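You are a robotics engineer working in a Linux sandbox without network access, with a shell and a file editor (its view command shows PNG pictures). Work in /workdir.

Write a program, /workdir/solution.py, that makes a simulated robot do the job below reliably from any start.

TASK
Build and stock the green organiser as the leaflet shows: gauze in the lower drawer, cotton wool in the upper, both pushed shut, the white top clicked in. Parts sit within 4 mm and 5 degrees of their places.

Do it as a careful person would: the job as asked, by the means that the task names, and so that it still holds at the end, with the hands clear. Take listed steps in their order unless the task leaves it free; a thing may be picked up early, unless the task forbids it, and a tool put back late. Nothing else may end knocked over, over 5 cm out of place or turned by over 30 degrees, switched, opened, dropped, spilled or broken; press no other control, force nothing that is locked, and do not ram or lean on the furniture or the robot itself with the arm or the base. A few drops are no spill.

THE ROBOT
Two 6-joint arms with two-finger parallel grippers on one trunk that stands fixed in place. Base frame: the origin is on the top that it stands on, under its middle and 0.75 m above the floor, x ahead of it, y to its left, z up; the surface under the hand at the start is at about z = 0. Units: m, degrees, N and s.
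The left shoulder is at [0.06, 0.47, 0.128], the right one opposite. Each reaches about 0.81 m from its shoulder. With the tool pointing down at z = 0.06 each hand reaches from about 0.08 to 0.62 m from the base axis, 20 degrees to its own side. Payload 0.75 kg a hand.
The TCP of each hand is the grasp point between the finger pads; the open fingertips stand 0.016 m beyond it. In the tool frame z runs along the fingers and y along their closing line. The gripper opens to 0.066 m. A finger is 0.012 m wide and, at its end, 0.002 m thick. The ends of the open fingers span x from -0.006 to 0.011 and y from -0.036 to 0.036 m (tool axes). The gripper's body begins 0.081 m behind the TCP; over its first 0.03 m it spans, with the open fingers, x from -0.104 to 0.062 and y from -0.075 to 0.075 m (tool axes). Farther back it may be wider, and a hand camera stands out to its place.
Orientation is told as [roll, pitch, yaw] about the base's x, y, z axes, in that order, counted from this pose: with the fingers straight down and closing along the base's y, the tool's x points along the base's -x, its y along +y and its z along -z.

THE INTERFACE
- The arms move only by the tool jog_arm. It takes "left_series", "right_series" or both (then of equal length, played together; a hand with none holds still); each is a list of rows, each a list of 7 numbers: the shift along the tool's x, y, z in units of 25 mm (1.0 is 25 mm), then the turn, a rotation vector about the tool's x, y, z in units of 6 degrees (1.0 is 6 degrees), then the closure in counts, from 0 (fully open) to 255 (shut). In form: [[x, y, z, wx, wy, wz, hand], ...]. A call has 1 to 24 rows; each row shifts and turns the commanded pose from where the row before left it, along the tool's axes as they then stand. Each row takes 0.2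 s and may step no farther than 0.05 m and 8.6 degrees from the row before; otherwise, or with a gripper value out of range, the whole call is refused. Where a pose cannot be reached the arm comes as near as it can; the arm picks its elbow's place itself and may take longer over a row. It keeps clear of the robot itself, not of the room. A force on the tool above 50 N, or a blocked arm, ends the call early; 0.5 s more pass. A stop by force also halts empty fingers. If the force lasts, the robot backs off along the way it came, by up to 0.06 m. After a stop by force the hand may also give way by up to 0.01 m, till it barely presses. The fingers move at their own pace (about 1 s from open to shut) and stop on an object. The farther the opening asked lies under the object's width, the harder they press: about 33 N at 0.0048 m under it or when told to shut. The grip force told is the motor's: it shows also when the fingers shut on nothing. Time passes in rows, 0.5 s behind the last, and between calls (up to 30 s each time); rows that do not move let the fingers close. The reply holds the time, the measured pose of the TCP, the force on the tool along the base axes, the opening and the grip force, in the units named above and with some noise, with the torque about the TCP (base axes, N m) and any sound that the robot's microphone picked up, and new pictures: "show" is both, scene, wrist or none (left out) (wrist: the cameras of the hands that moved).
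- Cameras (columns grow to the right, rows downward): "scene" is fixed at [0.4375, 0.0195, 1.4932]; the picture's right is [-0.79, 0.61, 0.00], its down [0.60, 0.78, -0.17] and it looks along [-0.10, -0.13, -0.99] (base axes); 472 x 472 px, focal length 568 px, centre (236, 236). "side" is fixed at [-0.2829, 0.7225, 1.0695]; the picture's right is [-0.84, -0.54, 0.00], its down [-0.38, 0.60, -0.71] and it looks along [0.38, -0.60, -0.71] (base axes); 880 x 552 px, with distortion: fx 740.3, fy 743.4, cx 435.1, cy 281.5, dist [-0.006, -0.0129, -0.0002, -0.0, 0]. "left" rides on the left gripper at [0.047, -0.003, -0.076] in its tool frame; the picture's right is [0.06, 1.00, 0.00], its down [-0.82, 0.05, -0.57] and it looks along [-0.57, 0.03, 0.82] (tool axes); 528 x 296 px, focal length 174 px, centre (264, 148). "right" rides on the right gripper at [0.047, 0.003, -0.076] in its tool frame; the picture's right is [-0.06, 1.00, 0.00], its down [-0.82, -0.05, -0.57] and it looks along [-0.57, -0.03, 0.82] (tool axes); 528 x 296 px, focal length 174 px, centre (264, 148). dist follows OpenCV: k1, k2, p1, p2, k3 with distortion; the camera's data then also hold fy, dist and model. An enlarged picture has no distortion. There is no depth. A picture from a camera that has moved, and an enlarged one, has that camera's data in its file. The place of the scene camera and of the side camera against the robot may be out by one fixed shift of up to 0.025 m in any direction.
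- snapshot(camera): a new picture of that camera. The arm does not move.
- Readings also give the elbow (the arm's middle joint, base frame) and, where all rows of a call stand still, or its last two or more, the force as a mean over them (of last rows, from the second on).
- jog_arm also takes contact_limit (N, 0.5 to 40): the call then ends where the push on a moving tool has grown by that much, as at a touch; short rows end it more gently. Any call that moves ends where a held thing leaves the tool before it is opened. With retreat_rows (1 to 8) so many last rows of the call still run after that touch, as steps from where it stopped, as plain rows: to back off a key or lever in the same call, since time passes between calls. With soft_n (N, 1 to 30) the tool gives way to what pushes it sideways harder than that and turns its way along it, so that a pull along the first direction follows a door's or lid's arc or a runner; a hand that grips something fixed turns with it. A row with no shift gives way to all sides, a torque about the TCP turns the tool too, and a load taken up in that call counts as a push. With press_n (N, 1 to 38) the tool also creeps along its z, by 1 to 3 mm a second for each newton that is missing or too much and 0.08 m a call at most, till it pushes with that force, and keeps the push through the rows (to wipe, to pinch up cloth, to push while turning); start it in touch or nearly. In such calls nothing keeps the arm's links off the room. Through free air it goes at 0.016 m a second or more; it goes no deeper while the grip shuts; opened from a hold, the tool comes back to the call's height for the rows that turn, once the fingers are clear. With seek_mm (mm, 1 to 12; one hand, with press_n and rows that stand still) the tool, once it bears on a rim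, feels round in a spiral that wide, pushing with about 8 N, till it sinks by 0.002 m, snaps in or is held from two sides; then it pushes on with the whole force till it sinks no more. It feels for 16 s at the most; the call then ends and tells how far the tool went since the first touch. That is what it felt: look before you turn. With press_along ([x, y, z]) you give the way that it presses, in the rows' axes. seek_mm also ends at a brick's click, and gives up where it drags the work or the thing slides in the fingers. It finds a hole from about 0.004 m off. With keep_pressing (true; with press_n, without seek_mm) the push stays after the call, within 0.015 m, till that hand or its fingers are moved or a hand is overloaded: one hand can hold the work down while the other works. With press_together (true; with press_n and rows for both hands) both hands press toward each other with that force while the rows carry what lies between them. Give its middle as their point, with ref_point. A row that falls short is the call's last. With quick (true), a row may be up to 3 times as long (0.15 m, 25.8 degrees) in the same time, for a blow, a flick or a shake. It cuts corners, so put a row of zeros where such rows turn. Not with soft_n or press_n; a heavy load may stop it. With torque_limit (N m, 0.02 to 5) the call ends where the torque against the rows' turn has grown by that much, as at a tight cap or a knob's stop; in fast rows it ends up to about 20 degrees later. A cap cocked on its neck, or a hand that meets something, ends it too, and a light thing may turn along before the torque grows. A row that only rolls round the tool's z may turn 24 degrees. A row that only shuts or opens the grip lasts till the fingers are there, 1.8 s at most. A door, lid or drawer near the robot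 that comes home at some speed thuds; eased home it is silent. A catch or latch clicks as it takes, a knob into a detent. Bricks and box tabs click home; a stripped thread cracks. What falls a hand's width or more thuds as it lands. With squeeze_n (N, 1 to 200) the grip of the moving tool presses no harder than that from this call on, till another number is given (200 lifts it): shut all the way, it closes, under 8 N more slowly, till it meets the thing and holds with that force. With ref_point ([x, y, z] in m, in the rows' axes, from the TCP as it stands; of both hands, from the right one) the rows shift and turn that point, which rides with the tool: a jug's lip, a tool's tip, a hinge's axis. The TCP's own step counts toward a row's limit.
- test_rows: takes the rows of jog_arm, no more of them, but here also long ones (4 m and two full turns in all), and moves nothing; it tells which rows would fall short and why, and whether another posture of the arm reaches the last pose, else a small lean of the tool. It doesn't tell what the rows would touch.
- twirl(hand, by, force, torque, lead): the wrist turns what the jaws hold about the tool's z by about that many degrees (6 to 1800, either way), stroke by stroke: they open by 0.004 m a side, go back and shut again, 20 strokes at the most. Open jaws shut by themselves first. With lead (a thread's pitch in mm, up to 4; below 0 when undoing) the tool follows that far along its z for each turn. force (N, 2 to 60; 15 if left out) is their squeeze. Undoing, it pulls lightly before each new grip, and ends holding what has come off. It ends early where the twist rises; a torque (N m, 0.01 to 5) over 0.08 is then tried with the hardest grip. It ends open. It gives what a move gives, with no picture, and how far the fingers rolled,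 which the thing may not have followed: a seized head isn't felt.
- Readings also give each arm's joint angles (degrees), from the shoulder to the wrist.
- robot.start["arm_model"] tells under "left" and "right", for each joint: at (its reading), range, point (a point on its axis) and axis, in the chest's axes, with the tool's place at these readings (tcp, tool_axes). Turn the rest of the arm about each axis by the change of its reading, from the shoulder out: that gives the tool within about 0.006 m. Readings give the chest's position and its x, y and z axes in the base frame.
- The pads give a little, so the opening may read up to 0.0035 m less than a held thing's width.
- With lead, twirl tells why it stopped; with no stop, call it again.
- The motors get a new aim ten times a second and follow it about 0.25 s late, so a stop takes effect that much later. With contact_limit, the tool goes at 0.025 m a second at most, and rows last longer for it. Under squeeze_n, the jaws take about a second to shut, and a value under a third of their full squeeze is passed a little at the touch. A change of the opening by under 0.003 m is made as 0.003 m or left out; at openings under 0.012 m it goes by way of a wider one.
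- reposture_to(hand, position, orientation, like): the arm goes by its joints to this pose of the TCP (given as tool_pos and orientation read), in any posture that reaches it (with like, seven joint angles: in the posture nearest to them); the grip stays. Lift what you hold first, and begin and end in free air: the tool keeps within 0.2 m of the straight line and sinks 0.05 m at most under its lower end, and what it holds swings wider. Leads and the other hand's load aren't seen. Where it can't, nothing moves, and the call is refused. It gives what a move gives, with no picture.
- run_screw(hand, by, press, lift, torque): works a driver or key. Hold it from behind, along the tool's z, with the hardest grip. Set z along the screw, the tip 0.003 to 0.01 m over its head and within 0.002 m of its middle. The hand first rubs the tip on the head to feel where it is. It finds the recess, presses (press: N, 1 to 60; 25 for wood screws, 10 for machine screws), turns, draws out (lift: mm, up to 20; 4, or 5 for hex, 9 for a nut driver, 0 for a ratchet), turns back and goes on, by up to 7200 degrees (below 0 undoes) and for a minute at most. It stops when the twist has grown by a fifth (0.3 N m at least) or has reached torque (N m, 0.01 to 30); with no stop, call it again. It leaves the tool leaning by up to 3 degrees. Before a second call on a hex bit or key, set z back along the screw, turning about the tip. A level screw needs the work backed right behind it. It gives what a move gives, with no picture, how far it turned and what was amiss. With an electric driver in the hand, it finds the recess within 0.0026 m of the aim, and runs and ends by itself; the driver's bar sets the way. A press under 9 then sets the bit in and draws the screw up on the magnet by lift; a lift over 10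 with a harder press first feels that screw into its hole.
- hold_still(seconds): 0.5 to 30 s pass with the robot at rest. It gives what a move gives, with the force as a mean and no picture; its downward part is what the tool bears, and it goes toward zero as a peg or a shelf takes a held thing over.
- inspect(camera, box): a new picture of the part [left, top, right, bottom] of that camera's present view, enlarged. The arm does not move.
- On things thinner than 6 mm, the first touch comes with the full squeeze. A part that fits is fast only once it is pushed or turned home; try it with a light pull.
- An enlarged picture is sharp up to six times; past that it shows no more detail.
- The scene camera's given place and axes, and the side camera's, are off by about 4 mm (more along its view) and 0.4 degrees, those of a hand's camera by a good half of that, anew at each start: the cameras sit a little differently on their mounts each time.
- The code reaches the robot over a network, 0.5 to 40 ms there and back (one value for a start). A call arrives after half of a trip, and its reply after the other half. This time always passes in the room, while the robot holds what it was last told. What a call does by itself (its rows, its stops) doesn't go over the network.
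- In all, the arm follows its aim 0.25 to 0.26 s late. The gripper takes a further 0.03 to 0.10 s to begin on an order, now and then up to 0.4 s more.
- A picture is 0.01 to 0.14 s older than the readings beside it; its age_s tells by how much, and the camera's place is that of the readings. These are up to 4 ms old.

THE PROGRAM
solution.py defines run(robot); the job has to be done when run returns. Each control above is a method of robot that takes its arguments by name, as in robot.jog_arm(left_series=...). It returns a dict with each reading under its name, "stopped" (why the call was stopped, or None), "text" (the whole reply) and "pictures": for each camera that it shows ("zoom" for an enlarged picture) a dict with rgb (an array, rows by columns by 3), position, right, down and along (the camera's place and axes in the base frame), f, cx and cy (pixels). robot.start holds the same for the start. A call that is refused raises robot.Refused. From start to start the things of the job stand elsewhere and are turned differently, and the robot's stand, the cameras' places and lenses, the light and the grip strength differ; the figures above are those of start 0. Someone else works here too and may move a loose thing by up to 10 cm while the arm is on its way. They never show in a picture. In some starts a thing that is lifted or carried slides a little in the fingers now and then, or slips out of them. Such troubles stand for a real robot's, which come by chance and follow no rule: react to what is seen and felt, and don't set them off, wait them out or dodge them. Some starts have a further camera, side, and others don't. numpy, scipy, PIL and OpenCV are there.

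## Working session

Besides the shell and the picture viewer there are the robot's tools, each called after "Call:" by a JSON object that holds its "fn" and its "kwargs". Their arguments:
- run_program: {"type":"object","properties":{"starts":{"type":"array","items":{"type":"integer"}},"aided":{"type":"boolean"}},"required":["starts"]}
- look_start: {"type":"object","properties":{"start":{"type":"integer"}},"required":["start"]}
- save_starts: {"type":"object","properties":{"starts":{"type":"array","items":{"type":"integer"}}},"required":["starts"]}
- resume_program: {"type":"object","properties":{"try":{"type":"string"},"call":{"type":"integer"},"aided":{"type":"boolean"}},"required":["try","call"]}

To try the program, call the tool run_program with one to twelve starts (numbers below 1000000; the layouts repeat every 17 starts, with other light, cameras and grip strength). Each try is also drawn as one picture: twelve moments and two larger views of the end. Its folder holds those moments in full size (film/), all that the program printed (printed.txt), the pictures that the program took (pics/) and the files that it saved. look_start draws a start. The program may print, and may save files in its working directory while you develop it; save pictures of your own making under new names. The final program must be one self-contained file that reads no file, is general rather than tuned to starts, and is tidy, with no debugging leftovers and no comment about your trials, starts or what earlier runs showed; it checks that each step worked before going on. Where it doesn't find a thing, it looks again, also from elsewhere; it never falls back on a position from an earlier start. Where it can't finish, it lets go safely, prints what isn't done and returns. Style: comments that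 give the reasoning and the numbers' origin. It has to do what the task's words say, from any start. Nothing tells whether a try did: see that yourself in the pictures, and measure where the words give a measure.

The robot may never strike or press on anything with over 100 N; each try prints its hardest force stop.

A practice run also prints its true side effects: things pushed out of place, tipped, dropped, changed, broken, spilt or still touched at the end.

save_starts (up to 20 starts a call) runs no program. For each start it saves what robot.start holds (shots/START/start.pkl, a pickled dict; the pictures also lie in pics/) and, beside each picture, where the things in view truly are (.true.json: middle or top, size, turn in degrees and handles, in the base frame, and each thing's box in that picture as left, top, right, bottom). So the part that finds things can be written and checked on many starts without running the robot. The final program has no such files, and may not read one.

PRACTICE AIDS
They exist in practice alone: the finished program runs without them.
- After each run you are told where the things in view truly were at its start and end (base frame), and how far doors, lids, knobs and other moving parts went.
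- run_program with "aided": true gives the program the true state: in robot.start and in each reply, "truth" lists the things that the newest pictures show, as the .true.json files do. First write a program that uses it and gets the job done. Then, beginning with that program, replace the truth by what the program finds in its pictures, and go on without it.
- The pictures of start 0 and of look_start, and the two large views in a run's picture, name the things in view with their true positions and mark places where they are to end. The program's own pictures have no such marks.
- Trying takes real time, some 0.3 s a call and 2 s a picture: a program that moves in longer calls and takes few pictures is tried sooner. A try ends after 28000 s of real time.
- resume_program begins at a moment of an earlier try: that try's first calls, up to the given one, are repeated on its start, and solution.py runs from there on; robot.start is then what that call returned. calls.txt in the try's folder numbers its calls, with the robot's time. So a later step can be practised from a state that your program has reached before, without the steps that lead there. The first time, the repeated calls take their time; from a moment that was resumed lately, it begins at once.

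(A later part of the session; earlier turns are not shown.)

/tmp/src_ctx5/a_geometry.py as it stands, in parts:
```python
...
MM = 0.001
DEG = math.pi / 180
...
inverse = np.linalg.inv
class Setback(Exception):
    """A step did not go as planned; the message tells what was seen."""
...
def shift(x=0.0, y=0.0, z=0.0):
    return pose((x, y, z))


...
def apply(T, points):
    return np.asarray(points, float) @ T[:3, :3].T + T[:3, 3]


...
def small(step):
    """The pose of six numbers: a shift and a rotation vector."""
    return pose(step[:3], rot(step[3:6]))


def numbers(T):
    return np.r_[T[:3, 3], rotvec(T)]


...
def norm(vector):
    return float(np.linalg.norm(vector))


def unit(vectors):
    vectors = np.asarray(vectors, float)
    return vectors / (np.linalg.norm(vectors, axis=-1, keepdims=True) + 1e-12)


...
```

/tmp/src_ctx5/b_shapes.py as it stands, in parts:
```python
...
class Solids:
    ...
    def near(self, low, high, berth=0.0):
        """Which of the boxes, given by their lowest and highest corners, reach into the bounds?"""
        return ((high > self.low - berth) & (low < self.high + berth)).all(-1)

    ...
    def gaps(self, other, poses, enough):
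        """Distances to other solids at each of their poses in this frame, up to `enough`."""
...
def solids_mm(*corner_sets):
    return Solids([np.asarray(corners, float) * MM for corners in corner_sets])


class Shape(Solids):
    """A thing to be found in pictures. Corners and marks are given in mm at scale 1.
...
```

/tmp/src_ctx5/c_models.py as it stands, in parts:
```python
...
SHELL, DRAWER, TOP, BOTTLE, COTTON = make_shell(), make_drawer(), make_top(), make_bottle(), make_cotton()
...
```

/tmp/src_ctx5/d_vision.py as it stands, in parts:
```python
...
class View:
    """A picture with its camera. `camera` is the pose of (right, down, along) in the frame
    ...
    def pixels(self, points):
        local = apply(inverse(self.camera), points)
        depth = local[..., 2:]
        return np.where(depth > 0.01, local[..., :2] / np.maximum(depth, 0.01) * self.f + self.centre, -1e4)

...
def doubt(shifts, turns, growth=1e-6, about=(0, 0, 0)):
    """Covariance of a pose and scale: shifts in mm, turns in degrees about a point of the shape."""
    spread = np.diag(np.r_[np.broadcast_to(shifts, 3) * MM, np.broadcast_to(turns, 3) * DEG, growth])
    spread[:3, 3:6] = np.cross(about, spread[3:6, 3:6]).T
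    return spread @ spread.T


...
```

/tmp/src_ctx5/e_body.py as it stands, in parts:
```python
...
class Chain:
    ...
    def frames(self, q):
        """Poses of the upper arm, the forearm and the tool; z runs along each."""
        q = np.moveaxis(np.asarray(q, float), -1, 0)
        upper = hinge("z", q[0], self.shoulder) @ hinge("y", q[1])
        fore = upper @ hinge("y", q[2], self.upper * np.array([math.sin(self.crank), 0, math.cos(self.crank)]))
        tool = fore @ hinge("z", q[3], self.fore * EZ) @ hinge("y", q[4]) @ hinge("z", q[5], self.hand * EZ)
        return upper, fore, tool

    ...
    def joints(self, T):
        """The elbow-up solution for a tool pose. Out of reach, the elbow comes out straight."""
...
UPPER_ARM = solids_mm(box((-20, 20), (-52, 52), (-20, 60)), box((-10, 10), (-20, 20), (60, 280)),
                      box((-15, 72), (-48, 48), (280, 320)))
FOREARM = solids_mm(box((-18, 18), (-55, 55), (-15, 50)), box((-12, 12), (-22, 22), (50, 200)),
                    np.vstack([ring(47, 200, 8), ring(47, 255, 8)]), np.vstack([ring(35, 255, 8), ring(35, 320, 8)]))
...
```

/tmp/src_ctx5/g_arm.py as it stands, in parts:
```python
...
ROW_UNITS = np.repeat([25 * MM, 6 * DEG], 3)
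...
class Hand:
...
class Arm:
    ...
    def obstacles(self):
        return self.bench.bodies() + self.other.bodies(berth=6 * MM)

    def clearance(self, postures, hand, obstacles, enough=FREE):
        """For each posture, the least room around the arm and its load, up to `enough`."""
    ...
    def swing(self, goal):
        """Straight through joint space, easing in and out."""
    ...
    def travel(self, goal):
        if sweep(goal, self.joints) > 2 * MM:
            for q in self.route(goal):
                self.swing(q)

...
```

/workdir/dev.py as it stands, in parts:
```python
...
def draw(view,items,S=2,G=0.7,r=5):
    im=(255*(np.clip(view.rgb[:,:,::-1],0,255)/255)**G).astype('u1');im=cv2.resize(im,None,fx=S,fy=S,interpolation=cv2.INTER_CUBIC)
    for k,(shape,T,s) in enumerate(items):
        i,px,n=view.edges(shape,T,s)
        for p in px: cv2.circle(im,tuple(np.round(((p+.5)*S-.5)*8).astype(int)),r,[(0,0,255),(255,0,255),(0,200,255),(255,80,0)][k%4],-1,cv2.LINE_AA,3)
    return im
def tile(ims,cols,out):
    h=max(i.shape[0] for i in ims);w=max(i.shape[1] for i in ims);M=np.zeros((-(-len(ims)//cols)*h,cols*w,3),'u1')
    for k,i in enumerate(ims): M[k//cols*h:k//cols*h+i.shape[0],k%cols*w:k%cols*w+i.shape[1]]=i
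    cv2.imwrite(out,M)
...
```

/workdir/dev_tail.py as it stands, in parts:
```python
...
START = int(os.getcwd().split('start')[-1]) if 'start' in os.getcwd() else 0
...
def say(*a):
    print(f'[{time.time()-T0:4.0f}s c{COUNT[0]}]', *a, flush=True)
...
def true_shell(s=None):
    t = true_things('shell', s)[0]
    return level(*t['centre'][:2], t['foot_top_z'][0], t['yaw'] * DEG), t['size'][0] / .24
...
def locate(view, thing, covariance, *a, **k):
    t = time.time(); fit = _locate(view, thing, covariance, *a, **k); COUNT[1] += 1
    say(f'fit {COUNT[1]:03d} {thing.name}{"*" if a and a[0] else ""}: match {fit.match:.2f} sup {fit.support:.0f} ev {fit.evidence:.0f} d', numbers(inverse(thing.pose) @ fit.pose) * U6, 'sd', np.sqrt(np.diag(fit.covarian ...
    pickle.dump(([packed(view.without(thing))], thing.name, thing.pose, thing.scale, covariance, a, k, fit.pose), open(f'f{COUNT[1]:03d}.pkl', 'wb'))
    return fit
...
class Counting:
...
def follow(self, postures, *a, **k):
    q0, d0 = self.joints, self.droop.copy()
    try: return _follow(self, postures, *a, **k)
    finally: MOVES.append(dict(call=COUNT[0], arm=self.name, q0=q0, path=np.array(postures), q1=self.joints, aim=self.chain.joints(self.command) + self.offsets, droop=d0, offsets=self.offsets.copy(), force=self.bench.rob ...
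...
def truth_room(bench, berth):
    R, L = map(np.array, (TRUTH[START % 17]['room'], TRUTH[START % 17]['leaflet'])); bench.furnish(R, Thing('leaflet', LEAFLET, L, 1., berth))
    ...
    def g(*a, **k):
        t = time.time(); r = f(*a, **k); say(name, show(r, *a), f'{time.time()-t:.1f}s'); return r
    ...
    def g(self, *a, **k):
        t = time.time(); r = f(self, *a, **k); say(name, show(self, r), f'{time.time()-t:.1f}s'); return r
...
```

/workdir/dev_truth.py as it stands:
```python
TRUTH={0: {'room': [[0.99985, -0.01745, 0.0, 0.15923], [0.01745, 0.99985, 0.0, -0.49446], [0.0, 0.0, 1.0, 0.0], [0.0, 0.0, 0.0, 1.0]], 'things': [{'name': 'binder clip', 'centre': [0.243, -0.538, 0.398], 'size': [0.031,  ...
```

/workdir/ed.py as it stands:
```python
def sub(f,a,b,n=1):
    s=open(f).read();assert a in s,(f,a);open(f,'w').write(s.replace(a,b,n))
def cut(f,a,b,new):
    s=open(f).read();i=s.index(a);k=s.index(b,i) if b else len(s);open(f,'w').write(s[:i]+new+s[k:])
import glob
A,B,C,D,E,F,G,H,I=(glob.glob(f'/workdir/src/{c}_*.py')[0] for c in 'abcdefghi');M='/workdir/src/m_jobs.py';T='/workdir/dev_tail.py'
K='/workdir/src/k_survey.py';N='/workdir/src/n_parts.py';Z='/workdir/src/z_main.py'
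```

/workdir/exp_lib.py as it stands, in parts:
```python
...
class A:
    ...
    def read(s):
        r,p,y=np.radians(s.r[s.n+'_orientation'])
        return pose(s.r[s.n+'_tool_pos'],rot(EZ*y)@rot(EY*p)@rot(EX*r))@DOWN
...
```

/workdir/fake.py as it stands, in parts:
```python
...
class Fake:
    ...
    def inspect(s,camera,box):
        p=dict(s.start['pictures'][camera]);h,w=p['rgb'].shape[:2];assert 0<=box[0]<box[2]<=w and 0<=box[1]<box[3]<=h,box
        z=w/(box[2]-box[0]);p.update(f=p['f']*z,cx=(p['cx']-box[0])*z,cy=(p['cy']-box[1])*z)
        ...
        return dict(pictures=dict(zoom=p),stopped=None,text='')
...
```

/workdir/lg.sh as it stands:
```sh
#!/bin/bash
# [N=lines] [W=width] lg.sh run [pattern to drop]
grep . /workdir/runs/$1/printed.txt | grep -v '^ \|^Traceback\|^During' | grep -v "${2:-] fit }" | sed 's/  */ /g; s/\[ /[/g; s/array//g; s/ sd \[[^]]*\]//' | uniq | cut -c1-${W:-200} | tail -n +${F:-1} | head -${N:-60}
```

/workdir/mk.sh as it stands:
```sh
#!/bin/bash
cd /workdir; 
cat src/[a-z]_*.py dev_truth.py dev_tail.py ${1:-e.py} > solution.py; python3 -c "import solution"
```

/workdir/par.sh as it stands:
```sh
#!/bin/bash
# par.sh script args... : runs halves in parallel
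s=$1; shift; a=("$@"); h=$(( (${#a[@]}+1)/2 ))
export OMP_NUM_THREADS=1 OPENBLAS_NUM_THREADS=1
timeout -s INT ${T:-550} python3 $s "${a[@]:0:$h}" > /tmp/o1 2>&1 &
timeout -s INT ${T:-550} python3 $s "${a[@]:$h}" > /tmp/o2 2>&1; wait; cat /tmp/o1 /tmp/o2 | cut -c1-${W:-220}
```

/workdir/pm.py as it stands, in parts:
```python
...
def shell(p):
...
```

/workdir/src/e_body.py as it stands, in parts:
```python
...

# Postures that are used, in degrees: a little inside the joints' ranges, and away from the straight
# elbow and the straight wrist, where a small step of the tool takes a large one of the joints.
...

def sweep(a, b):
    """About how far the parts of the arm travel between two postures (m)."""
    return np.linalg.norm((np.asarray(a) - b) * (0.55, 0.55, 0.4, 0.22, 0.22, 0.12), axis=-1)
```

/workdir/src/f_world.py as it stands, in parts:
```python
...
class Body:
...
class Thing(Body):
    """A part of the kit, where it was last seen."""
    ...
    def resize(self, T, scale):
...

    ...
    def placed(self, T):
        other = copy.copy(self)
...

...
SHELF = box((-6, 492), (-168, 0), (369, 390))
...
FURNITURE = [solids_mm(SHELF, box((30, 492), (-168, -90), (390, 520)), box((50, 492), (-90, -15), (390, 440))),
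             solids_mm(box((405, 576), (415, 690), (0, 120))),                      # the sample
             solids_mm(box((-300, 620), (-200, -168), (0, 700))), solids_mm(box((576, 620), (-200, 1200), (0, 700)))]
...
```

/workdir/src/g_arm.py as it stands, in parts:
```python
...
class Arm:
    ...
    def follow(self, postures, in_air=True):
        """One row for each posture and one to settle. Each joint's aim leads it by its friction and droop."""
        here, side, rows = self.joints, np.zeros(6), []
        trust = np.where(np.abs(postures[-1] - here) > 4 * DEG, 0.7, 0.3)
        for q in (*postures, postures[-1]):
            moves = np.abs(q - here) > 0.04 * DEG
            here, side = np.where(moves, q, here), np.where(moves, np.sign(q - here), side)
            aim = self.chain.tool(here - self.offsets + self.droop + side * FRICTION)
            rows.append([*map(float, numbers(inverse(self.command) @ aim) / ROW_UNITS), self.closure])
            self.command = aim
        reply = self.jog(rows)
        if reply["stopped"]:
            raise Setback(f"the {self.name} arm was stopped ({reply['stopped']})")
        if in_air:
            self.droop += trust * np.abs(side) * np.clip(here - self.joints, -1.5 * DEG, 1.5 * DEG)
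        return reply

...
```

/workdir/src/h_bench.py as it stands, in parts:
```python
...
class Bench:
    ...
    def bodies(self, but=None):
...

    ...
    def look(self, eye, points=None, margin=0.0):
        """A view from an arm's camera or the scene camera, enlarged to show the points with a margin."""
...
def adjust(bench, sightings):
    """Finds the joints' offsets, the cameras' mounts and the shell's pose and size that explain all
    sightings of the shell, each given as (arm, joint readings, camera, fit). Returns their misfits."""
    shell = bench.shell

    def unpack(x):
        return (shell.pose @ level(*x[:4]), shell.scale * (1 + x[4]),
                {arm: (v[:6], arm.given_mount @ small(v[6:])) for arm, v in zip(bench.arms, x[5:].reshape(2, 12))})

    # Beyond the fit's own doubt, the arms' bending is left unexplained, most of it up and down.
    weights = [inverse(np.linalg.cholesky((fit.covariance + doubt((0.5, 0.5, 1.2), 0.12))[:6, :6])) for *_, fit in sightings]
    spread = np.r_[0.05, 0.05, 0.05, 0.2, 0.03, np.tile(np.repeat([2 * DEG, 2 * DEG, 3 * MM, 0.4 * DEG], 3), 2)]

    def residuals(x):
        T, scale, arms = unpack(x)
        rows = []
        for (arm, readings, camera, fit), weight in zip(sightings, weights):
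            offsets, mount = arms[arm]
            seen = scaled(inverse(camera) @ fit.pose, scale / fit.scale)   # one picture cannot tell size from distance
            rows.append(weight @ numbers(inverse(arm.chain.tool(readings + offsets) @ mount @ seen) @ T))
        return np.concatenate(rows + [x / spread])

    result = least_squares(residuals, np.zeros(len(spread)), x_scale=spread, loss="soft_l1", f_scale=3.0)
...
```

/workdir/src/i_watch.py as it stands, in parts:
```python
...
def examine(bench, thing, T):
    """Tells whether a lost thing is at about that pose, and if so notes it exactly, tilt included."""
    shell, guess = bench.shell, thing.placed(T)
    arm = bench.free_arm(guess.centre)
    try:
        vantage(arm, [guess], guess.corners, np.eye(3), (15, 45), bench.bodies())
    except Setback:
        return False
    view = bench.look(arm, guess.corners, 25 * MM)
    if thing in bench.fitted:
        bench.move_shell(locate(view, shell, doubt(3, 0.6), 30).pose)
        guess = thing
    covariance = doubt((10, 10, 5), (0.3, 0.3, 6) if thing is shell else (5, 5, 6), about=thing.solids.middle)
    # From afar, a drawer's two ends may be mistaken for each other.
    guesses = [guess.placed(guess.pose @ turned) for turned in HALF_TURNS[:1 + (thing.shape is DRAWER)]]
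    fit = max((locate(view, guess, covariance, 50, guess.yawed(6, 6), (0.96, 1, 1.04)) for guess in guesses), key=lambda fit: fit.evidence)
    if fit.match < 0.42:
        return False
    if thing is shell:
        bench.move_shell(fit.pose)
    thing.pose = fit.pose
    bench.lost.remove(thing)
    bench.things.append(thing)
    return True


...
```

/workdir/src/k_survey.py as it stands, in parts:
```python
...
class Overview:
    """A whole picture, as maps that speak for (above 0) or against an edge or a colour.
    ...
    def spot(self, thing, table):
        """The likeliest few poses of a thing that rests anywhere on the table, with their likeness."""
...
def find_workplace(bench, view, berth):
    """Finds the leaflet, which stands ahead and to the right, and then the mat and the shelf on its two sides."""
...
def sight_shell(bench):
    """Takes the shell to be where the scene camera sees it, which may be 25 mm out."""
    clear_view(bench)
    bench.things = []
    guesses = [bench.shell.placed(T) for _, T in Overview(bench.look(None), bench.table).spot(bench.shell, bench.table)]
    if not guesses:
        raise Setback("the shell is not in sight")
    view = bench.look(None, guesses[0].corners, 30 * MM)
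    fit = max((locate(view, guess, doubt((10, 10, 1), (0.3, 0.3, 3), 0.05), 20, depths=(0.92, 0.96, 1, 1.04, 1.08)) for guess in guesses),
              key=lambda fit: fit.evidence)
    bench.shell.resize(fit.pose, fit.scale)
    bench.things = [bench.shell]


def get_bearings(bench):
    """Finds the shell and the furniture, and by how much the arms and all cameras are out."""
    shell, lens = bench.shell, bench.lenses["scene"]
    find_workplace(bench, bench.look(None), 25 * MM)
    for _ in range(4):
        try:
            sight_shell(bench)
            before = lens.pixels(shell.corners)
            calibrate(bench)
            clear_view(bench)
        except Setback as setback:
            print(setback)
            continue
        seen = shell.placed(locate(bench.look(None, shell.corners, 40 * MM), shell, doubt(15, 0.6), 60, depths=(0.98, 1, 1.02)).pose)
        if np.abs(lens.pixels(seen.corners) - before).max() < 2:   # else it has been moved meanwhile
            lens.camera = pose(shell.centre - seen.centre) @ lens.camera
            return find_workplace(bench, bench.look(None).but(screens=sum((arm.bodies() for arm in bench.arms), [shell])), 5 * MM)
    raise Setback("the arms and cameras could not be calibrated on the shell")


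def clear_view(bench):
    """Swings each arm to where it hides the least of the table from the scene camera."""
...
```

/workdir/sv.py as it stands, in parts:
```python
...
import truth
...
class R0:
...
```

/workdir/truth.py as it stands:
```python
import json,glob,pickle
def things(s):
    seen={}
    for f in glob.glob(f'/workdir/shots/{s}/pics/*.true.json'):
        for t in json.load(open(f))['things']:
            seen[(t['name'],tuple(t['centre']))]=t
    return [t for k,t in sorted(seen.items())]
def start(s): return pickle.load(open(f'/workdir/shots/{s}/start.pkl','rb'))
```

View /workdir/v/a.png

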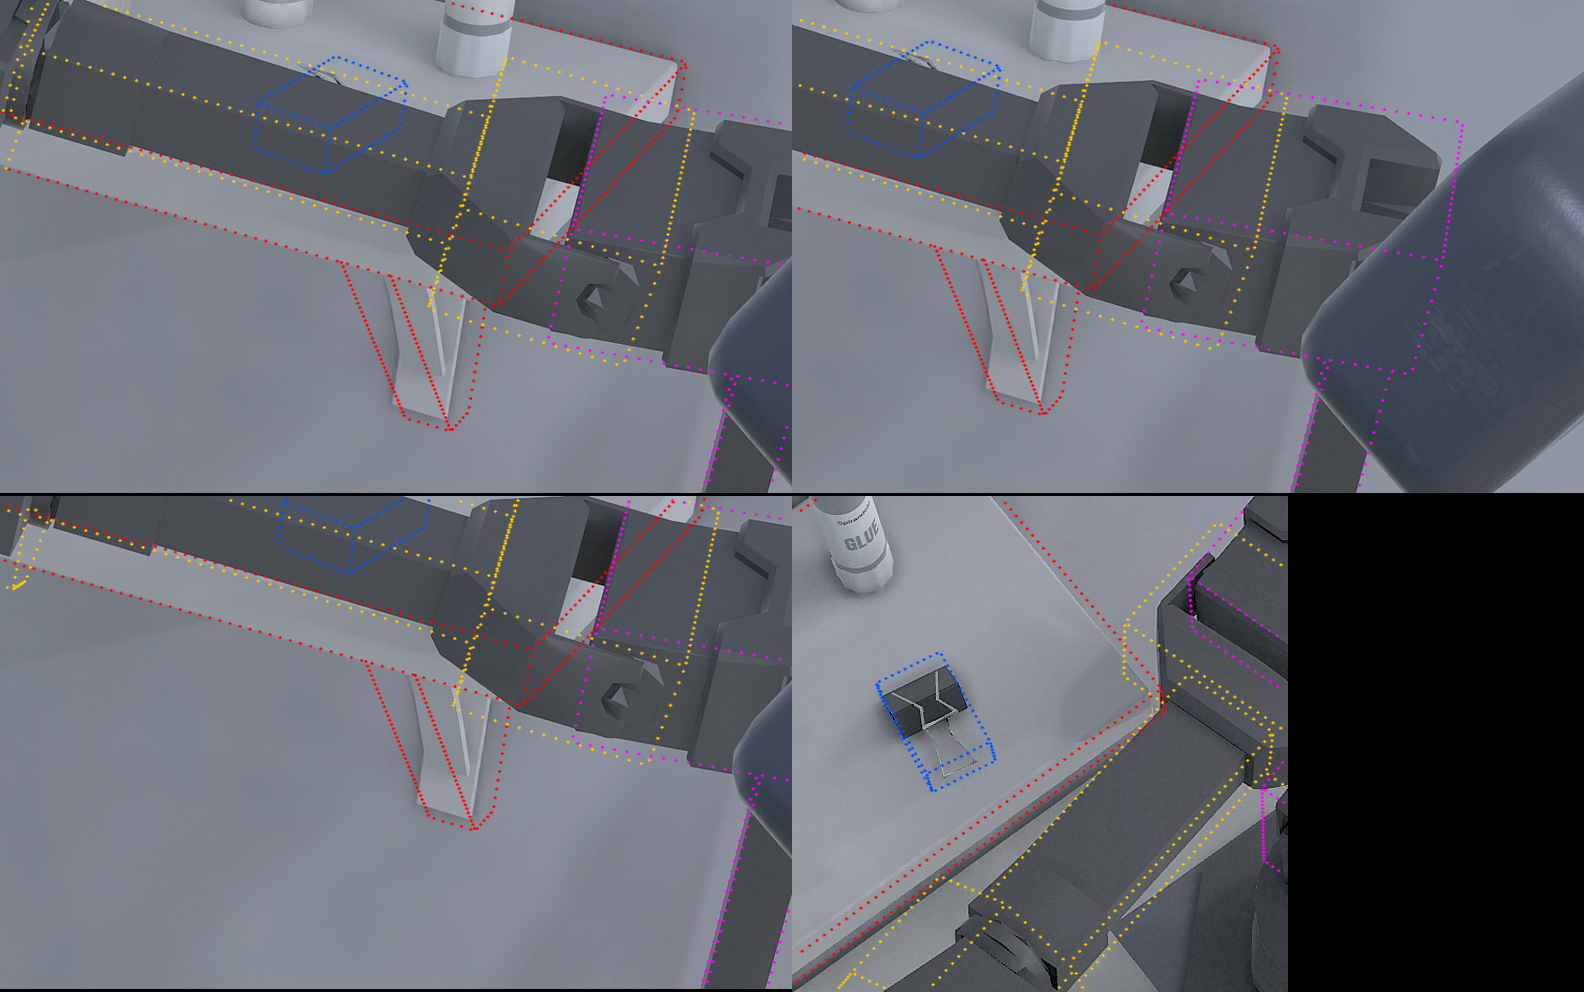

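```bash
cd /workdir && cat > an27.py <<'EOF'
exec(open('sv.py').read())
run='019_start18';s=18;b=Bench(R0(18));R=np.array(TRUTH[1]['room']);a=b.arms[1];a.berth=0
for m in pickle.load(open(f'runs/{run}/moves.pkl','rb')):
    if 707<=m['call']<=717 and m['arm']=='right':
        fr=a.chain.frames(m['q1']);C=apply(R,[(-.006,0,.369),(-.006,0,.39)])
        cl=a.clearance(np.vstack([m['path'],m['q1']]),Hand(),[Body(FURNITURE[0],R)],.2)*1e3
        print(m['call'],len(m['path']),cl.min().round(1),cl[-2:],'upper',apply(inverse(fr[0]),C[0])*1e3,'fore',apply(inverse(fr[1]),C[0])*1e3,'aim-q',(m['aim']-m['q1'])/DEG,'dq',(m['path'][-1]-m['q0'])/DEG,m['force'])
print(m['offsets']/DEG)
EOF
python3 an27.py; grep -A22 -e '--- 71[456] ' runs/019_start18/replies.txt | grep 'right_elbow\|right_joint\|stopped\|right_ft'; python3 -c "
import truth
print([t for t in truth.things(18) if 'clip' in t['name']])"; ls runs/019_start18/pics | tail -3
```

```text
707 3 23.4 [24.44 24.34] upper [ 36.39 -80.72 258.63] fore [ 43.   -80.72 -20.05] aim-q [ 0.33 -1.3  -0.66  0.05  0.46  0.03] dq [ 0.   -1.75 -2.58  2.79  2.81 -4.32] [0.3, 0.8, -6.5]
708 14 16.2 [16.89 16.6 ] upper [ 64.88 -77.32 254.05] fore [ 43.62 -77.32  15.57] aim-q [ 0.31 -0.98  0.35  0.15  0.52  0.66] dq [-1.77 -5.3   8.73  9.07 43.67 48.69] [7.4, 7.4, -2.2]
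709 4 16.1 [22.17 22.38] upper [ 37.27 -77.91 259.37] fore [ 45.62 -77.91  -8.34] aim-q [ 0.25  0.17  0.42  0.23 -0.14  0.4 ] dq [ 0.1   6.12  5.36  0.61 -8.27  7.25] [0.2, -0.3, 3.2]
713 4 11.2 [11.15 12.7 ] upper [ 36.2  -67.7  262.37] fore [ 44.15 -67.7   -3.85] aim-q [-1.75  1.03  0.76 -0.3  -0.    0.83] dq [ -7.26   2.55   8.77  -5.24 -11.97   3.23] [-6.9, 0.6, 11.3]
715 2 11.2 [11.27 12.62] upper [ 36.28 -67.62 262.38] fore [ 44.13 -67.62  -3.55] aim-q [-2.75  1.38  0.62 -0.26  0.28  0.62] dq [-1.95  0.87  0.3  -0.2   0.04  0.26] [-8.2, 2.1, 10.7]
716 2 11.1 [11.27 13.01] upper [ 35.91 -68.01 262.33] fore [ 44.33 -68.01  -3.92] aim-q [0. 0. 0. 0. 0. 0.] dq [-1.87  0.96 -0.03 -0.04  0.14  0.05] [0.5, 0.8, 0.3]
[ 0.89  0.53 -0.48 -3.48  0.48  1.79]
right_ft_force: [-8.2, 2.1, 10.7]
right_ft_torque: [-0.09, 0.13, -0.18]
right_joint angles: [43.7, 16.6, 0.0, 117.5, -41.5, 73.7, 135.7]
right_elbow: [0.1629, -0.3711, 0.398]
right_ft_force: [0.5, 0.8, 0.3]
right_ft_torque: [-0.06, 0.05, -0.05]
right_joint angles: [43.9, 16.6, 0.0, 117.5, -41.6, 73.7, 135.9]
right_elbow: [0.1629, -0.371, 0.3989]
[{'name': 'binder clip', 'centre': [0.277, -0.483, 0.396], 'size': [0.03, 0.046, 0.016], 'yaw': -9.0, 'tilt': 0, 'foot_top_z': [0.388, 0.404]}]
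913_zoom.png
916_zoom.json
916_zoom.png
```

```bash
cd /workdir && cat > an28.py <<'EOF'
exec(open('sv.py').read())
from PIL import Image
run='019_start18';b=Bench(R0(18));R=np.array(TRUTH[1]['room']);a=b.arms[1];st=pickle.load(open(f'runs/{run}/s718.pkl','rb'))
m=[m for m in pickle.load(open(f'runs/{run}/moves.pkl','rb')) if m['call']==716][0];fr=a.chain.frames(m['q1'])
SH=Shape([SHELF],'white',spacing=6);U=Shape([c/MM for c in UPPER_ARM.corner_sets],'white',spacing=6);Fo=Shape([c/MM for c in FOREARM.corner_sets],'white',spacing=6)
fs=[f for f in sorted(glob.glob(f'runs/{run}/pics/*_zoom.json')) if json.load(open(f)).get('position',[0,0,0])[2]>1]
ims=[]
for f in (fs[-13],fs[2]):
    p=json.load(open(f));p['rgb']=np.array(Image.open(f[:-4]+'png').convert('RGB'));p.setdefault('f',p.get('fx'));v=View(p,st['scene'])
    im=draw(v,[(SH,R,1),(U,fr[0],1),(Fo,fr[1],1),(SH,st['room'],1)],5,.6,8);c=(v.pixels(apply(R,(.05,0,.38)))*5).astype(int);y=max(c[1]-300,0);ims.append(im[y:y+600,c[0]-400:c[0]+400])
tile(ims,2,'v/a.png')
EOF
python3 an28.py
```

```text
(no output)
```

View /workdir/v/a.png

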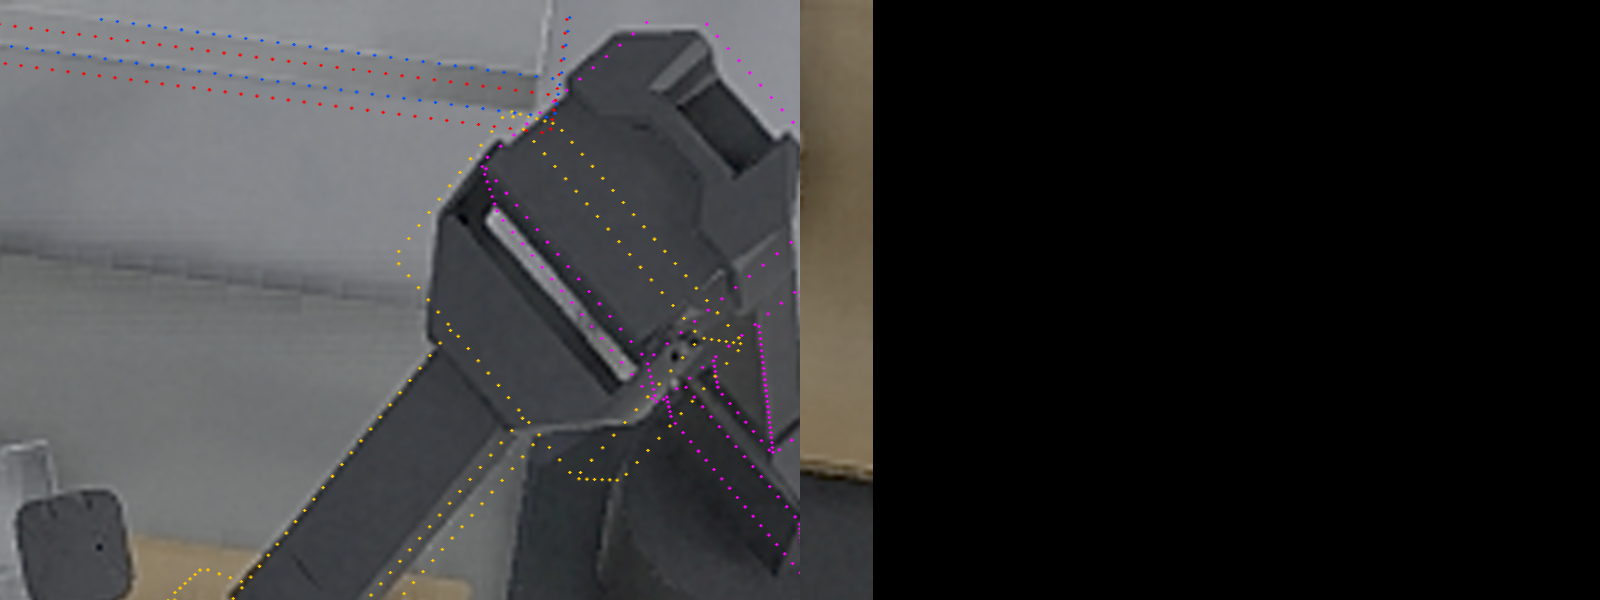

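```bash
cd /workdir && cat > /tmp/p.py <<'EOF'
from ed import *
cut(K,'    guesses = [bench.shell.placed(T) for _, T in Overview','def get_bearings','''    shell = bench.shell
    for _, T in Overview(bench.look(None), bench.table).spot(shell, bench.table):
        view = bench.look(None, shell.placed(T).corners, 30 * MM)
        fit = max((locate(view, Thing(shell.name, SHELL, T, scale), doubt((10, 10, 1), (0.3, 0.3, 3), 0.02), 20)
                   for scale in np.arange(0.96, 1.21, 0.03)), key=lambda fit: fit.evidence)
        if fit.match > 0.5:
            shell.resize(fit.pose, fit.scale)
            return bench.things.append(shell)
    raise Setback("the shell is not in sight")


''')
sub(I,"(15, 45), bench.bodies())","(15, 45), bench.things + bench.fixtures)")
cut(E,'# Postures that are used','def sweep','''# Postures that are used, in degrees: a little inside the joints' ranges, and away from where a small step of
# the tool takes a large one of the joints. That is the straight elbow, the straight wrist and the wrist
# above the shoulder, which is told by a seventh number: the shoulder's angle plus half the elbow's.
LOWEST, HIGHEST = np.array([[-170, -95, 32, -168, 14, -168, 14], [170, 67, 165, 168, 123, 168, 180]]) * DEG
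EASE = np.array([20, 12, 35, 40, 30, 25, 10]) * DEG


def strain(q):
    """0 for easy postures, rising toward the ends of the ranges, infinite beyond them."""
    q = np.concatenate([q, q[..., 1:2] + q[..., 2:3] / 2], -1)
    room = np.minimum(q - LOWEST, HIGHEST - q) / EASE
    return np.where(room.min(-1) < 0, np.inf, (np.clip(1 - room, 0, 1) ** 2).sum(-1))


''')
EOF
PYTHONPATH=. python3 /tmp/p.py; cat > /tmp/e1.py <<'EOF'
def main(robot):
    b=Bench(robot);get_bearings(b);a=b.arms[1];R=np.array(TRUTH[START%17]['room']);SB=[Body(solids_mm(SHELF),R)];out=[]
    b.arms[0].travel(np.array([-20,-30,110,0,80,0])*DEG)
    for q1,q2 in ((-45,155),(-30,145),(-15,128),(0,110),(8,100),(17,90),(26,78),(33,70),(40,62),(46,55)):
        q=np.array([75,q1,q2,0,40,0])*DEG
        try: a.travel(q)
        except Setback as e: say(e);continue
        while a.clearance(q,Hand(),SB,.2)[0]>.035 and q[0]>10*DEG: q[0]-=DEG
        why=None
        try:
            a.swing(q);d=a.droop.copy()
            while q[0]>10*DEG and a.joints[0]-q[0]<4*DEG:
                q=q-np.r_[2*DEG,0,0,0,0,0];a.follow([q,q],in_air=False)
        except Setback as e: why=str(e)[70:110]
        fr=a.chain.frames(a.joints);C=apply(R,[(-.006,0,.369),(-.006,0,.39)])
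        say('PROBE',q1,q2,f'lag {(a.joints[0]-q[0])/DEG:.1f}',a.clearance(a.joints,Hand(),SB,.2)*1e3,'upper',apply(inverse(fr[0]),C).ravel()*1e3//1,'fore',apply(inverse(fr[1]),C).ravel()*1e3//1,why)
        v=View(robot.start['pictures']['scene']);c=v.pixels(C[0]);h=v.size/12;c=c.clip(h,v.size-h)
        out.append((a.joints,b.lenses['scene'].camera,robot.inspect(camera='scene',box=[int(x) for x in (*(c-h),*(c+h))])['pictures']['zoom']))
        q=a.joints;q[0]=75*DEG;a.swing(q)
    pickle.dump(out,open('z.pkl','wb'))
EOF
./mk.sh /tmp/e1.py
```

```text
(no output)
```

Call:
{"fn": "run_program", "kwargs": {"starts": [18,26], "aided": true}}

```text
start 18: the program ran to its end; ended at 241 s after 105 calls; force stops 0; side effects: none; picture: runs/021_start18/film.png
truly, at the start (base frame, m): green organiser shell middle [0.387, -0.067, 0.049], turned -89.0 degrees; tall long divider middle [0.326, -0.334, 0.04], turned -90.0 degrees; low long divider middle [0.271, -0.334, 0.029], turned -90.0 degrees; tall short divider middle [0.216, -0.402, 0.037], turned -90.0 degrees; low short divider middle [0.215, -0.264, 0.027], turned -90.0 degrees; low short divider middle [0.216, -0.333, 0.027], turned -90.0 degrees; surgical spirit bottle middle [0.277, -0.481, 0.055], turned 156.0 degrees; green drawer middle [0.268, 0.237, 0.027], turned -91.0 degrees; green drawer middle [0.2, 0.066, 0.025], turned 13.0 degrees; gauze pack middle [0.514, 0.144, 0.017], turned -59.0 degrees; folded cotton wool middle [0.446, 0.326, 0.017], turned 2.0 degrees; organiser top middle [0.434, -0.397, 0.015], turned -160.0 degrees; binder clip middle [0.277, -0.483, 0.396], turned -9.0 degrees; white plastic pouch middle [0.314, 0.447, 0.005]; divider board middle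 [0.331, -0.334, 0.009], turned -90.0 degrees; clear tape middle [0.314, 0.381, 0.008]
truly, at the end (base frame, m): green organiser shell middle [0.387, -0.067, 0.049], turned -89.0 degrees; tall long divider middle [0.326, -0.334, 0.04], turned -90.0 degrees; low long divider middle [0.271, -0.334, 0.029], turned -90.0 degrees; tall short divider middle [0.216, -0.402, 0.037], turned -90.0 degrees; low short divider middle [0.215, -0.264, 0.027], turned -90.0 degrees; low short divider middle [0.216, -0.333, 0.027], turned -90.0 degrees; surgical spirit bottle middle [0.277, -0.481, 0.055], turned 156.0 degrees; green drawer middle [0.268, 0.237, 0.027], turned -91.0 degrees; green drawer middle [0.2, 0.066, 0.025], turned 13.0 degrees; gauze pack middle [0.514, 0.144, 0.017], turned -59.0 degrees; folded cotton wool middle [0.446, 0.326, 0.017], turned 2.0 degrees; organiser top middle [0.434, -0.397, 0.015], turned -160.0 degrees; organiser leaflet middle [0.639, -0.241, 0.132], turned -87.0 degrees; divider board middle [0.331, -0.334, 0.009], turned -90.0 degrees; clear tape middle [0.314, 0.381, 0.008]; white plastic pouch middle [0.314, 0.447, 0.005]
truly, parts that move: upper organiser drawer slides from 0 (shut) to 121 (open) mm: -0 at the start, -0 to -0 on the way, -0 at the end; lower organiser drawer slides from 0 (shut) to 121 (open) mm: 1.4 at the start, 1.4 to 1.4 on the way, 1.4 at the end

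start 26: the program ran to its end; ended at 5 s after 2 calls; force stops 0; side effects: none; picture: runs/021_start26/film.png
truly, at the start (base frame, m): green organiser shell middle [0.398, -0.109, 0.052], turned -99.0 degrees; tall long divider middle [0.325, -0.39, 0.043], turned -87.0 degrees; low long divider middle [0.269, -0.393, 0.031], turned -87.0 degrees; tall short divider middle [0.215, -0.466, 0.04], turned -87.0 degrees; low short divider middle [0.207, -0.324, 0.029], turned -87.0 degrees; low short divider middle [0.211, -0.395, 0.029], turned -87.0 degrees; surgical spirit bottle middle [0.59, 0.078, 0.058], turned 104.0 degrees; green drawer middle [0.346, 0.23, 0.029], turned -157.0 degrees; green drawer middle [0.153, -0.007, 0.02], turned 157.0 degrees; gauze pack middle [0.5, 0.16, 0.019], turned 76.0 degrees; folded cotton wool middle [0.547, 0.272, 0.021], turned -167.0 degrees; organiser top middle [0.417, -0.479, 0.017], turned -12.0 degrees; divider board middle [0.331, -0.39, 0.011], turned -87.0 degrees; drawer board middle [0.391, 0.19, 0.004], turned -99.0 degrees; binder clip middle [0.257, -0.506, 0.397], turned -15.0 degrees; binder clip jaw middle [0.255, -0.513, 0.405], turned to -0.0 degrees (shut 0.0, open 40.0)
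truly, at the end (base frame, m): green organiser shell middle [0.398, -0.109, 0.052], turned -99.0 degrees; tall long divider middle [0.325, -0.39, 0.043], turned -87.0 degrees; low long divider middle [0.269, -0.393, 0.031], turned -87.0 degrees; tall short divider middle [0.215, -0.466, 0.04], turned -87.0 degrees; low short divider middle [0.207, -0.324, 0.029], turned -87.0 degrees; low short divider middle [0.211, -0.395, 0.029], turned -87.0 degrees; surgical spirit bottle middle [0.59, 0.078, 0.058], turned 104.0 degrees; green drawer middle [0.346, 0.23, 0.029], turned -157.0 degrees; green drawer middle [0.153, -0.007, 0.02], turned 157.0 degrees; gauze pack middle [0.5, 0.16, 0.019], turned 76.0 degrees; folded cotton wool middle [0.547, 0.272, 0.021], turned -167.0 degrees; organiser top middle [0.417, -0.479, 0.017], turned -12.0 degrees; divider board middle [0.331, -0.39, 0.011], turned -87.0 degrees; binder clip middle [0.257, -0.506, 0.397], turned -15.0 degrees; binder clip jaw middle [0.255, -0.513, 0.405], turned to -0.0 degrees (shut 0.0, open 40.0); white plastic pouch middle [0.39, 0.415, 0.006]
truly, parts that move: binder clip jaw turns from 0 (shut) to 40 (open) degrees: -0 at the start, -0 to -0 on the way, -0 at the end
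```

```bash
cd /workdir && for s in 18 26; do ./lg.sh 021_start$s '] fit \|adjust\|STOPPED'; done
```

```text
[14s c4] clear_view [([0.3 , 0.47, 0.31]), ([-0.05, -0.21, 0.2 ])] 12.8s
[143s c50] clear_view [([0.12, 0.21, 0.19]), ([0.02, 0.05, 0.36])] 8.8s
[146s c52] get_bearings shell err [3.07 0.25 -0.91 0. 0.29 -0.5 ] 1.020/1.017 room [10.28 -9.22 0.61] [([-0.1, -0.1, 0.2, -1. , -1.7, 2. ]), ([0.8, 0.5, -0.3, -3.5, 0.5, 1.9])] 146.1s
[163s c54] no free way for the right arm
[171s c55] the right arm was stopped (stopped in row 18 (right hand): the arm was blocked (upper arm on something outside); the commanded pose is now the measured one)
[186s c72] PROBE -15 128 lag 5.1 [-1.08] upper [186. -22. 198. 191. -22. 219.] fore [1. -22. 162. -18. -22. 153.] None
[211s c103] PROBE 0 110 lag 5.6 [-3.89] upper [128. -15. 240. 128. -15. 261.] fore [31. -15. 85. 12. -15. 78.] None
[212s c104] CRASH Refused('row 1 steps farther than a row can; nothing moved') [('run', 2300), ('main', 2358), ('swing', 999), ('follow', 2247), ('follow', 983), ('jog', 968), ('call', 1189), ('f', 22
[212s c104] end
no free place for the right arm
[49s c2] CRASH Setback('the arms and cameras could not be calibrated on the shell') [('run', 2300), ('main', 2341), ('g', 2274), ('get_bearings', 1521)]
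[49s c2] end
```

```bash
cd /workdir && cat > an27.py <<'EOF'
exec(open('sv.py').read())
run='021_start18';s=18;b=Bench(R0(18));R=np.array(TRUTH[1]['room']);a=b.arms[1];a.berth=0
for m in pickle.load(open(f'runs/{run}/moves.pkl','rb')):
    if 53<=m['call']<=58 and m['arm']=='right':
        fr=a.chain.frames(m['q1']);W=inverse(fr[0])@R@shift(y=-.168)
        print(m['call'],m['q1']/DEG,'goal',m['path'][-1]/DEG,[(a.clearance(m['q1'],Hand(),[Body(f,R)],.2)*1e3).round() for f in FURNITURE[:3:2]],'wall n',-W[:3,1],'d',-W[:3,1]@W[:3,3]*1e3)
# nearest approaches of the upper arm to wall and shelf in all runs
for run in sorted(os.listdir('runs'))[-12:]:
    if not os.path.exists(f'runs/{run}/moves.pkl'): continue
    R=np.array(TRUTH[int(run.split('start')[1])%17]['room']);M=[m for m in pickle.load(open(f'runs/{run}/moves.pkl','rb')) if m['arm']=='right']
    if not M: continue
    Q=np.array([m['q1'] for m in M]);U=inverse(R)@a.chain.frames(Q)[0]
    print(run,[((g:=f.gaps(UPPER_ARM,U,.2)*1e3).min().round(),(Q[g.argmin(),:2]/DEG).round()) for f in FURNITURE[:3:2]])
EOF
python3 an27.py | sed 's/np.float64//g; s/array//g'
```

```text
55 [ 75.56 -25.12 133.97   2.98  46.08   6.94] goal [ 75. -30. 145.   0.  40.   0.] [([64.]), ([-16.])] wall n [-0.87 -0.27  0.41] d 139.8884447000001
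56 [ 75.03 -16.54 123.95   0.24  45.44  -0.4 ] goal [ 75.   -16.87 124.38  -0.    45.48  -0.  ] [([60.]), ([25.])] wall n [-0.92 -0.28  0.27] d 139.8884447000001
57 [ 75.1  -14.89 127.67   0.22  40.43   0.09] goal [ 75. -15. 128.   0.  40.   0.] [([60.]), ([34.])] wall n [-0.93 -0.27  0.25] d 139.8884447000001
58 [ 46.11 -15.37 128.47   1.03  39.75  -0.75] goal [ 46. -15. 128.   0.  40.   0.] [([35.]), ([36.])] wall n [-0.68 -0.71  0.19] d 139.88844470000004
014_start3 [((21.0), ([40., 29.])), ((22.0), ([ 49., -18.]))]
015_start12 [((40.0), ([56., 27.])), ((18.0), ([ 40., -24.]))]
015_start13 [((36.0), ([48., 34.])), ((36.0), ([ 62., -10.]))]
016_start12 [((25.0), ([51., 12.])), ((47.0), ([ 53., -15.]))]
016_start13 [((34.0), ([48., 25.])), ((32.0), ([ 91., -13.]))]
017_start12 [((12.0), ([40., 19.])), ((35.0), ([106., -17.]))]
017_start13 [((39.0), ([51., 27.])), ((41.0), ([ 86., -11.]))]
019_start18 [((14.0), ([45., 17.])), ((12.0), ([ 55., -20.]))]
019_start21 [((21.0), ([45.,  8.])), ((17.0), ([ 31., -32.]))]
021_start18 [((30.0), ([40., -0.])), ((-16.0), ([ 76., -25.]))]
```

```bash
cd /workdir && cat > /tmp/p.py <<'EOF'
from ed import *
sub(G,'''            rows.append([*map(float, numbers(inverse(self.command) @ aim) / ROW_UNITS), self.closure])
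            self.command = aim
''','''            step = numbers(inverse(self.command) @ aim)
            step /= max(1, norm(step[:3]) / (49 * MM), norm(step[3:]) / (8.4 * DEG))   # the longest row allowed
            rows.append([*map(float, step / ROW_UNITS), self.closure])
            self.command = self.command @ small(step)
''')
EOF
PYTHONPATH=. python3 /tmp/p.py; ./mk.sh; cat > an29.py <<'EOF'
import sys;sys.path.insert(0,'/workdir')
from fake import *
S.locate=S._locate;S.say=lambda *a:None
for n in map(int,sys.argv[1:]):
    S.START=n;b=S.Bench(S.Counting(Fake(n)));t0=time.time();S.find_workplace(b,b.look(None),.025);o=[]
    for a in b.arms:
        ob=a.obstacles();c=np.array([a.clearance(a.joints,a.hand,[x],.05)[0] for x in ob])*1e3;o.append({k:int(c[k]) for k in range(len(c)) if c[k]<14})
    try: S.clear_view(b);r='ok'
    except S.Setback as e: r=e
    print(n,(S.numbers(S.inverse(np.array(S.TRUTH[n%17]['room']))@b.fixtures[-1].pose)*S.U6)[[0,1,5]].round(),o,r,f'{time.time()-t0:.0f}s',flush=True)
EOF
./par.sh an29.py $(seq 17 33)
```

```text
17 [-10.   0.  -1.] [{}, {5: -17, 9: 10}] no free place for the right arm 17s
18 [14. 18. -0.] [{}, {5: 0, 7: -3, 9: -5}] ok 5s
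19 [11. -7. -0.] [{}, {}] ok 1s
20 [-2. -1.  1.] [{}, {}] ok 1s
21 [-6. -7.  1.] [{}, {5: -17, 9: 11}] ok 4s
22 [  3. -13.  -0.] [{}, {}] ok 2s
23 [ 7. 14.  1.] [{}, {5: 1}] ok 1s
24 [  7. -17.   1.] [{}, {5: 13, 7: 13}] ok 2s
25 [ 1. 20. -1.] [{}, {5: 7, 7: 12}] no free place for the right arm 14s
26 [-10.  -7.  -0.] [{}, {5: -23, 9: 2}] no free place for the right arm 15s
27 [-10. -15.   1.] [{}, {5: 7}] ok 1s
28 [-6. -7.  0.] [{}, {5: 3}] no free place for the right arm 14s
29 [ -4. -18.   1.] [{}, {5: -13}] ok 1s
30 [ 4. -5.  1.] [{}, {5: 1}] ok 1s
31 [ 2. 10.  1.] [{}, {5: 4, 9: 0}] ok 2s
32 [  1. -12.  -1.] [{}, {}] ok 1s
33 [  5. -20.  -0.] [{}, {5: 0, 9: 9}] no free place for the right arm 14s
```

```bash
cd /workdir && cat > an30.py <<'EOF'
exec(open('sv.py').read())
def dist(a,q,R):
    U=inverse(R)@a.chain.frames(q)[0];P=apply(U,np.linspace((0,0,0),(.06,0,.3),61));lo,hi=SHELF.min(0)*MM,SHELF.max(0)*MM
    d=np.linalg.norm(P-P.clip(lo,hi),axis=1);return round(d.min()*1e3),(apply(inverse(U),P.clip(lo,hi)[d.argmin()])*1e3).round(),round((P[:,1].min()+.168)*1e3)
if __name__=='__main__':
  for s in range(17):
    b=Bench(R0(s));a=b.arms[1];R=np.array(TRUTH[s]['room']);print(s,(a.joints[:3]/DEG).round(),*dist(a,a.joints,R),'shoulder',(apply(inverse(R),a.chain.shoulder)*1e3).round())
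  for run in sorted(os.listdir('runs'))[-14:]:
    if not os.path.exists(f'runs/{run}/moves.pkl'): continue
    R=np.array(TRUTH[int(run.split('start')[1])%17]['room']);M=[m for m in pickle.load(open(f'runs/{run}/moves.pkl','rb')) if m['arm']=='right']
    if not M: continue
    D=[(*dist(a,m['q1'],R),m['call']) for m in M];print(run,min(D,key=lambda d:d[0]),min(D,key=lambda d:d[2])[2:])
EOF
python3 an30.py
```

```text
0 [17. -2. 83.] 65 [ 93. -50. 258.] 194 shoulder [-99.  26. 128.]
1 [ 36. -10.  78.] 124 [151. -71. 238.] 140 shoulder [-134.  -28.  129.]
2 [37. -4. 73.] 151 [170. -94. 249.] 160 shoulder [-185.   -8.  130.]
3 [32. -1. 88.] 119 [157. -58. 258.] 139 shoulder [-168.  -29.  129.]
4 [37. -7. 82.] 109 [138. -66. 247.] 151 shoulder [-132.  -17.  129.]
5 [51. 13. 65.] 130 [ 110. -120.  284.] 133 shoulder [-211.  -35.  137.]
6 [49. -4. 78.] 154 [ 162. -106.  243.] 120 shoulder [-185.  -48.  137.]
7 [ 36. -12.  93.] 133 [151. -79. 210.] 122 shoulder [-137.  -44.  132.]
8 [ 36. -12.  80.] 132 [150. -78. 206.] 152 shoulder [-136.  -14.  136.]
9 [39.  1. 87.] 72 [ 95. -58. 263.] 142 shoulder [-116.  -26.  128.]
10 [49. -5. 80.] 154 [ 131. -132.  248.] 189 shoulder [-175.   21.  131.]
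11 [ 24. -10.  87.] 115 [152. -53. 238.] 154 shoulder [-127.  -14.  129.]
12 [49. -2. 74.] 88 [ 90. -79. 257.] 152 shoulder [-119.  -16.  130.]
13 [50.  5. 71.] 134 [ 143. -101.  270.] 121 shoulder [-196.  -47.  134.]
14 [ 16. -18. 101.] 160 [179. -83. 196.] 202 shoulder [-136.   44.  128.]
15 [ 30. -13.  78.] 177 [ 186. -104.  199.] 201 shoulder [-173.   38.  133.]
16 [ 25. -13.  78.] 110 [139. -53. 209.] 137 shoulder [-109.  -26.  134.]
013_start3 (104, array([ 18., -98., 273.]), 139, 24) (120, 35)
014_start0 (82, array([ 84., -75., 255.]), 194, 64) (129, 122)
014_start3 (88, array([ 43., -88., 274.]), 139, 93) (112, 124)
015_start12 (100, array([  55., -100.,  260.]), 153, 64) (106, 44)
015_start13 (105, array([  57., -105.,  285.]), 121, 26) (121, 1)
016_start12 (85, array([ 27., -82., 250.]), 153, 1) (138, 87)
016_start13 (94, array([110., -79., 293.]), 121, 80) (113, 62)
017_start12 (72, array([ 20., -66., 256.]), 153, 315) (124, 344)
017_start13 (102, array([104., -92., 291.]), 121, 138) (121, 1)
019_start18 (70, array([ 36., -68., 262.]), 140, 713) (103, 186)
019_start21 (73, array([112., -44., 264.]), 151, 203) (96, 205)
021_start18 (76, array([126., -24., 261.]), 140, 100) (70, 55)
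```

```bash
cd /workdir && cat > /tmp/e1.py <<'EOF'
def main(robot):
    b=Bench(robot);W,sc=true_shell();b.table=W[2,3];truth_room(b,0);a=b.arms[1];R=np.array(TRUTH[START%17]['room']);SB=[Body(solids_mm(SHELF),R)];out=[]
    a.offsets=np.array([.85,.5,-.4,-3.5,.5,1.9])*DEG;a.berth=0
    b.arms[0].travel(np.array([-10,-30,110,0,80,0])*DEG)
    def probe(q,dq,near):
        while near(q): q=q+dq/2
        why=None
        try:
            a.swing(q)
            for k in range(25):
                if (q-a.joints)@unit(dq)>(3.5 if dq[0] else 1.5)*DEG: break
                q=q+dq;a.follow([q,q],in_air=False)
        except Setback as e: why=str(e)[75:110]
        fr=a.chain.frames(a.joints);C=apply(R,[(-.006,0,.369),(-.006,0,.39)]);Wl=inverse(fr[0])@R@shift(y=-.168)
        if dq[0]: say('PROBE',(a.joints[:3]/DEG).round(),f'lag {(q-a.joints)@unit(dq)/DEG:.1f}','upper',apply(inverse(fr[0]),C).ravel()*1e3//1,'fore',apply(inverse(fr[1]),C).ravel()*1e3//1,why)
        else: say('WALL',(a.joints[:3]/DEG).round(),f'lag {(q-a.joints)@unit(dq)/DEG:.1f}','n',-Wl[:3,1],'d',-Wl[:3,1]@Wl[:3,3]*1e3//1,why)
    a.swing(np.array([60,-5,85,0,80,0])*DEG)
    for q1,q2 in ((-8,112),(4,100),(10,95),(17,88),(24,80),(31,70),(38,62),(45,52)):
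        q=np.array([75,q1,q2,0,30,0])*DEG;a.swing(q)
        probe(q,-2*DEG*np.eye(6)[0],lambda q:a.clearance(q,Hand(),SB,.2)[0]>.05 and q[0]>10*DEG)
        q=a.joints;q[0]=75*DEG;a.swing(q)
    for q0 in (100,85,60,45):
        q=np.array([q0,-12,100,0,60,0])*DEG;a.swing(q)
        probe(q,-1.2*DEG*np.eye(6)[1],lambda q:False);a.swing(q)
EOF
./mk.sh /tmp/e1.py
```

```text
(no output)
```

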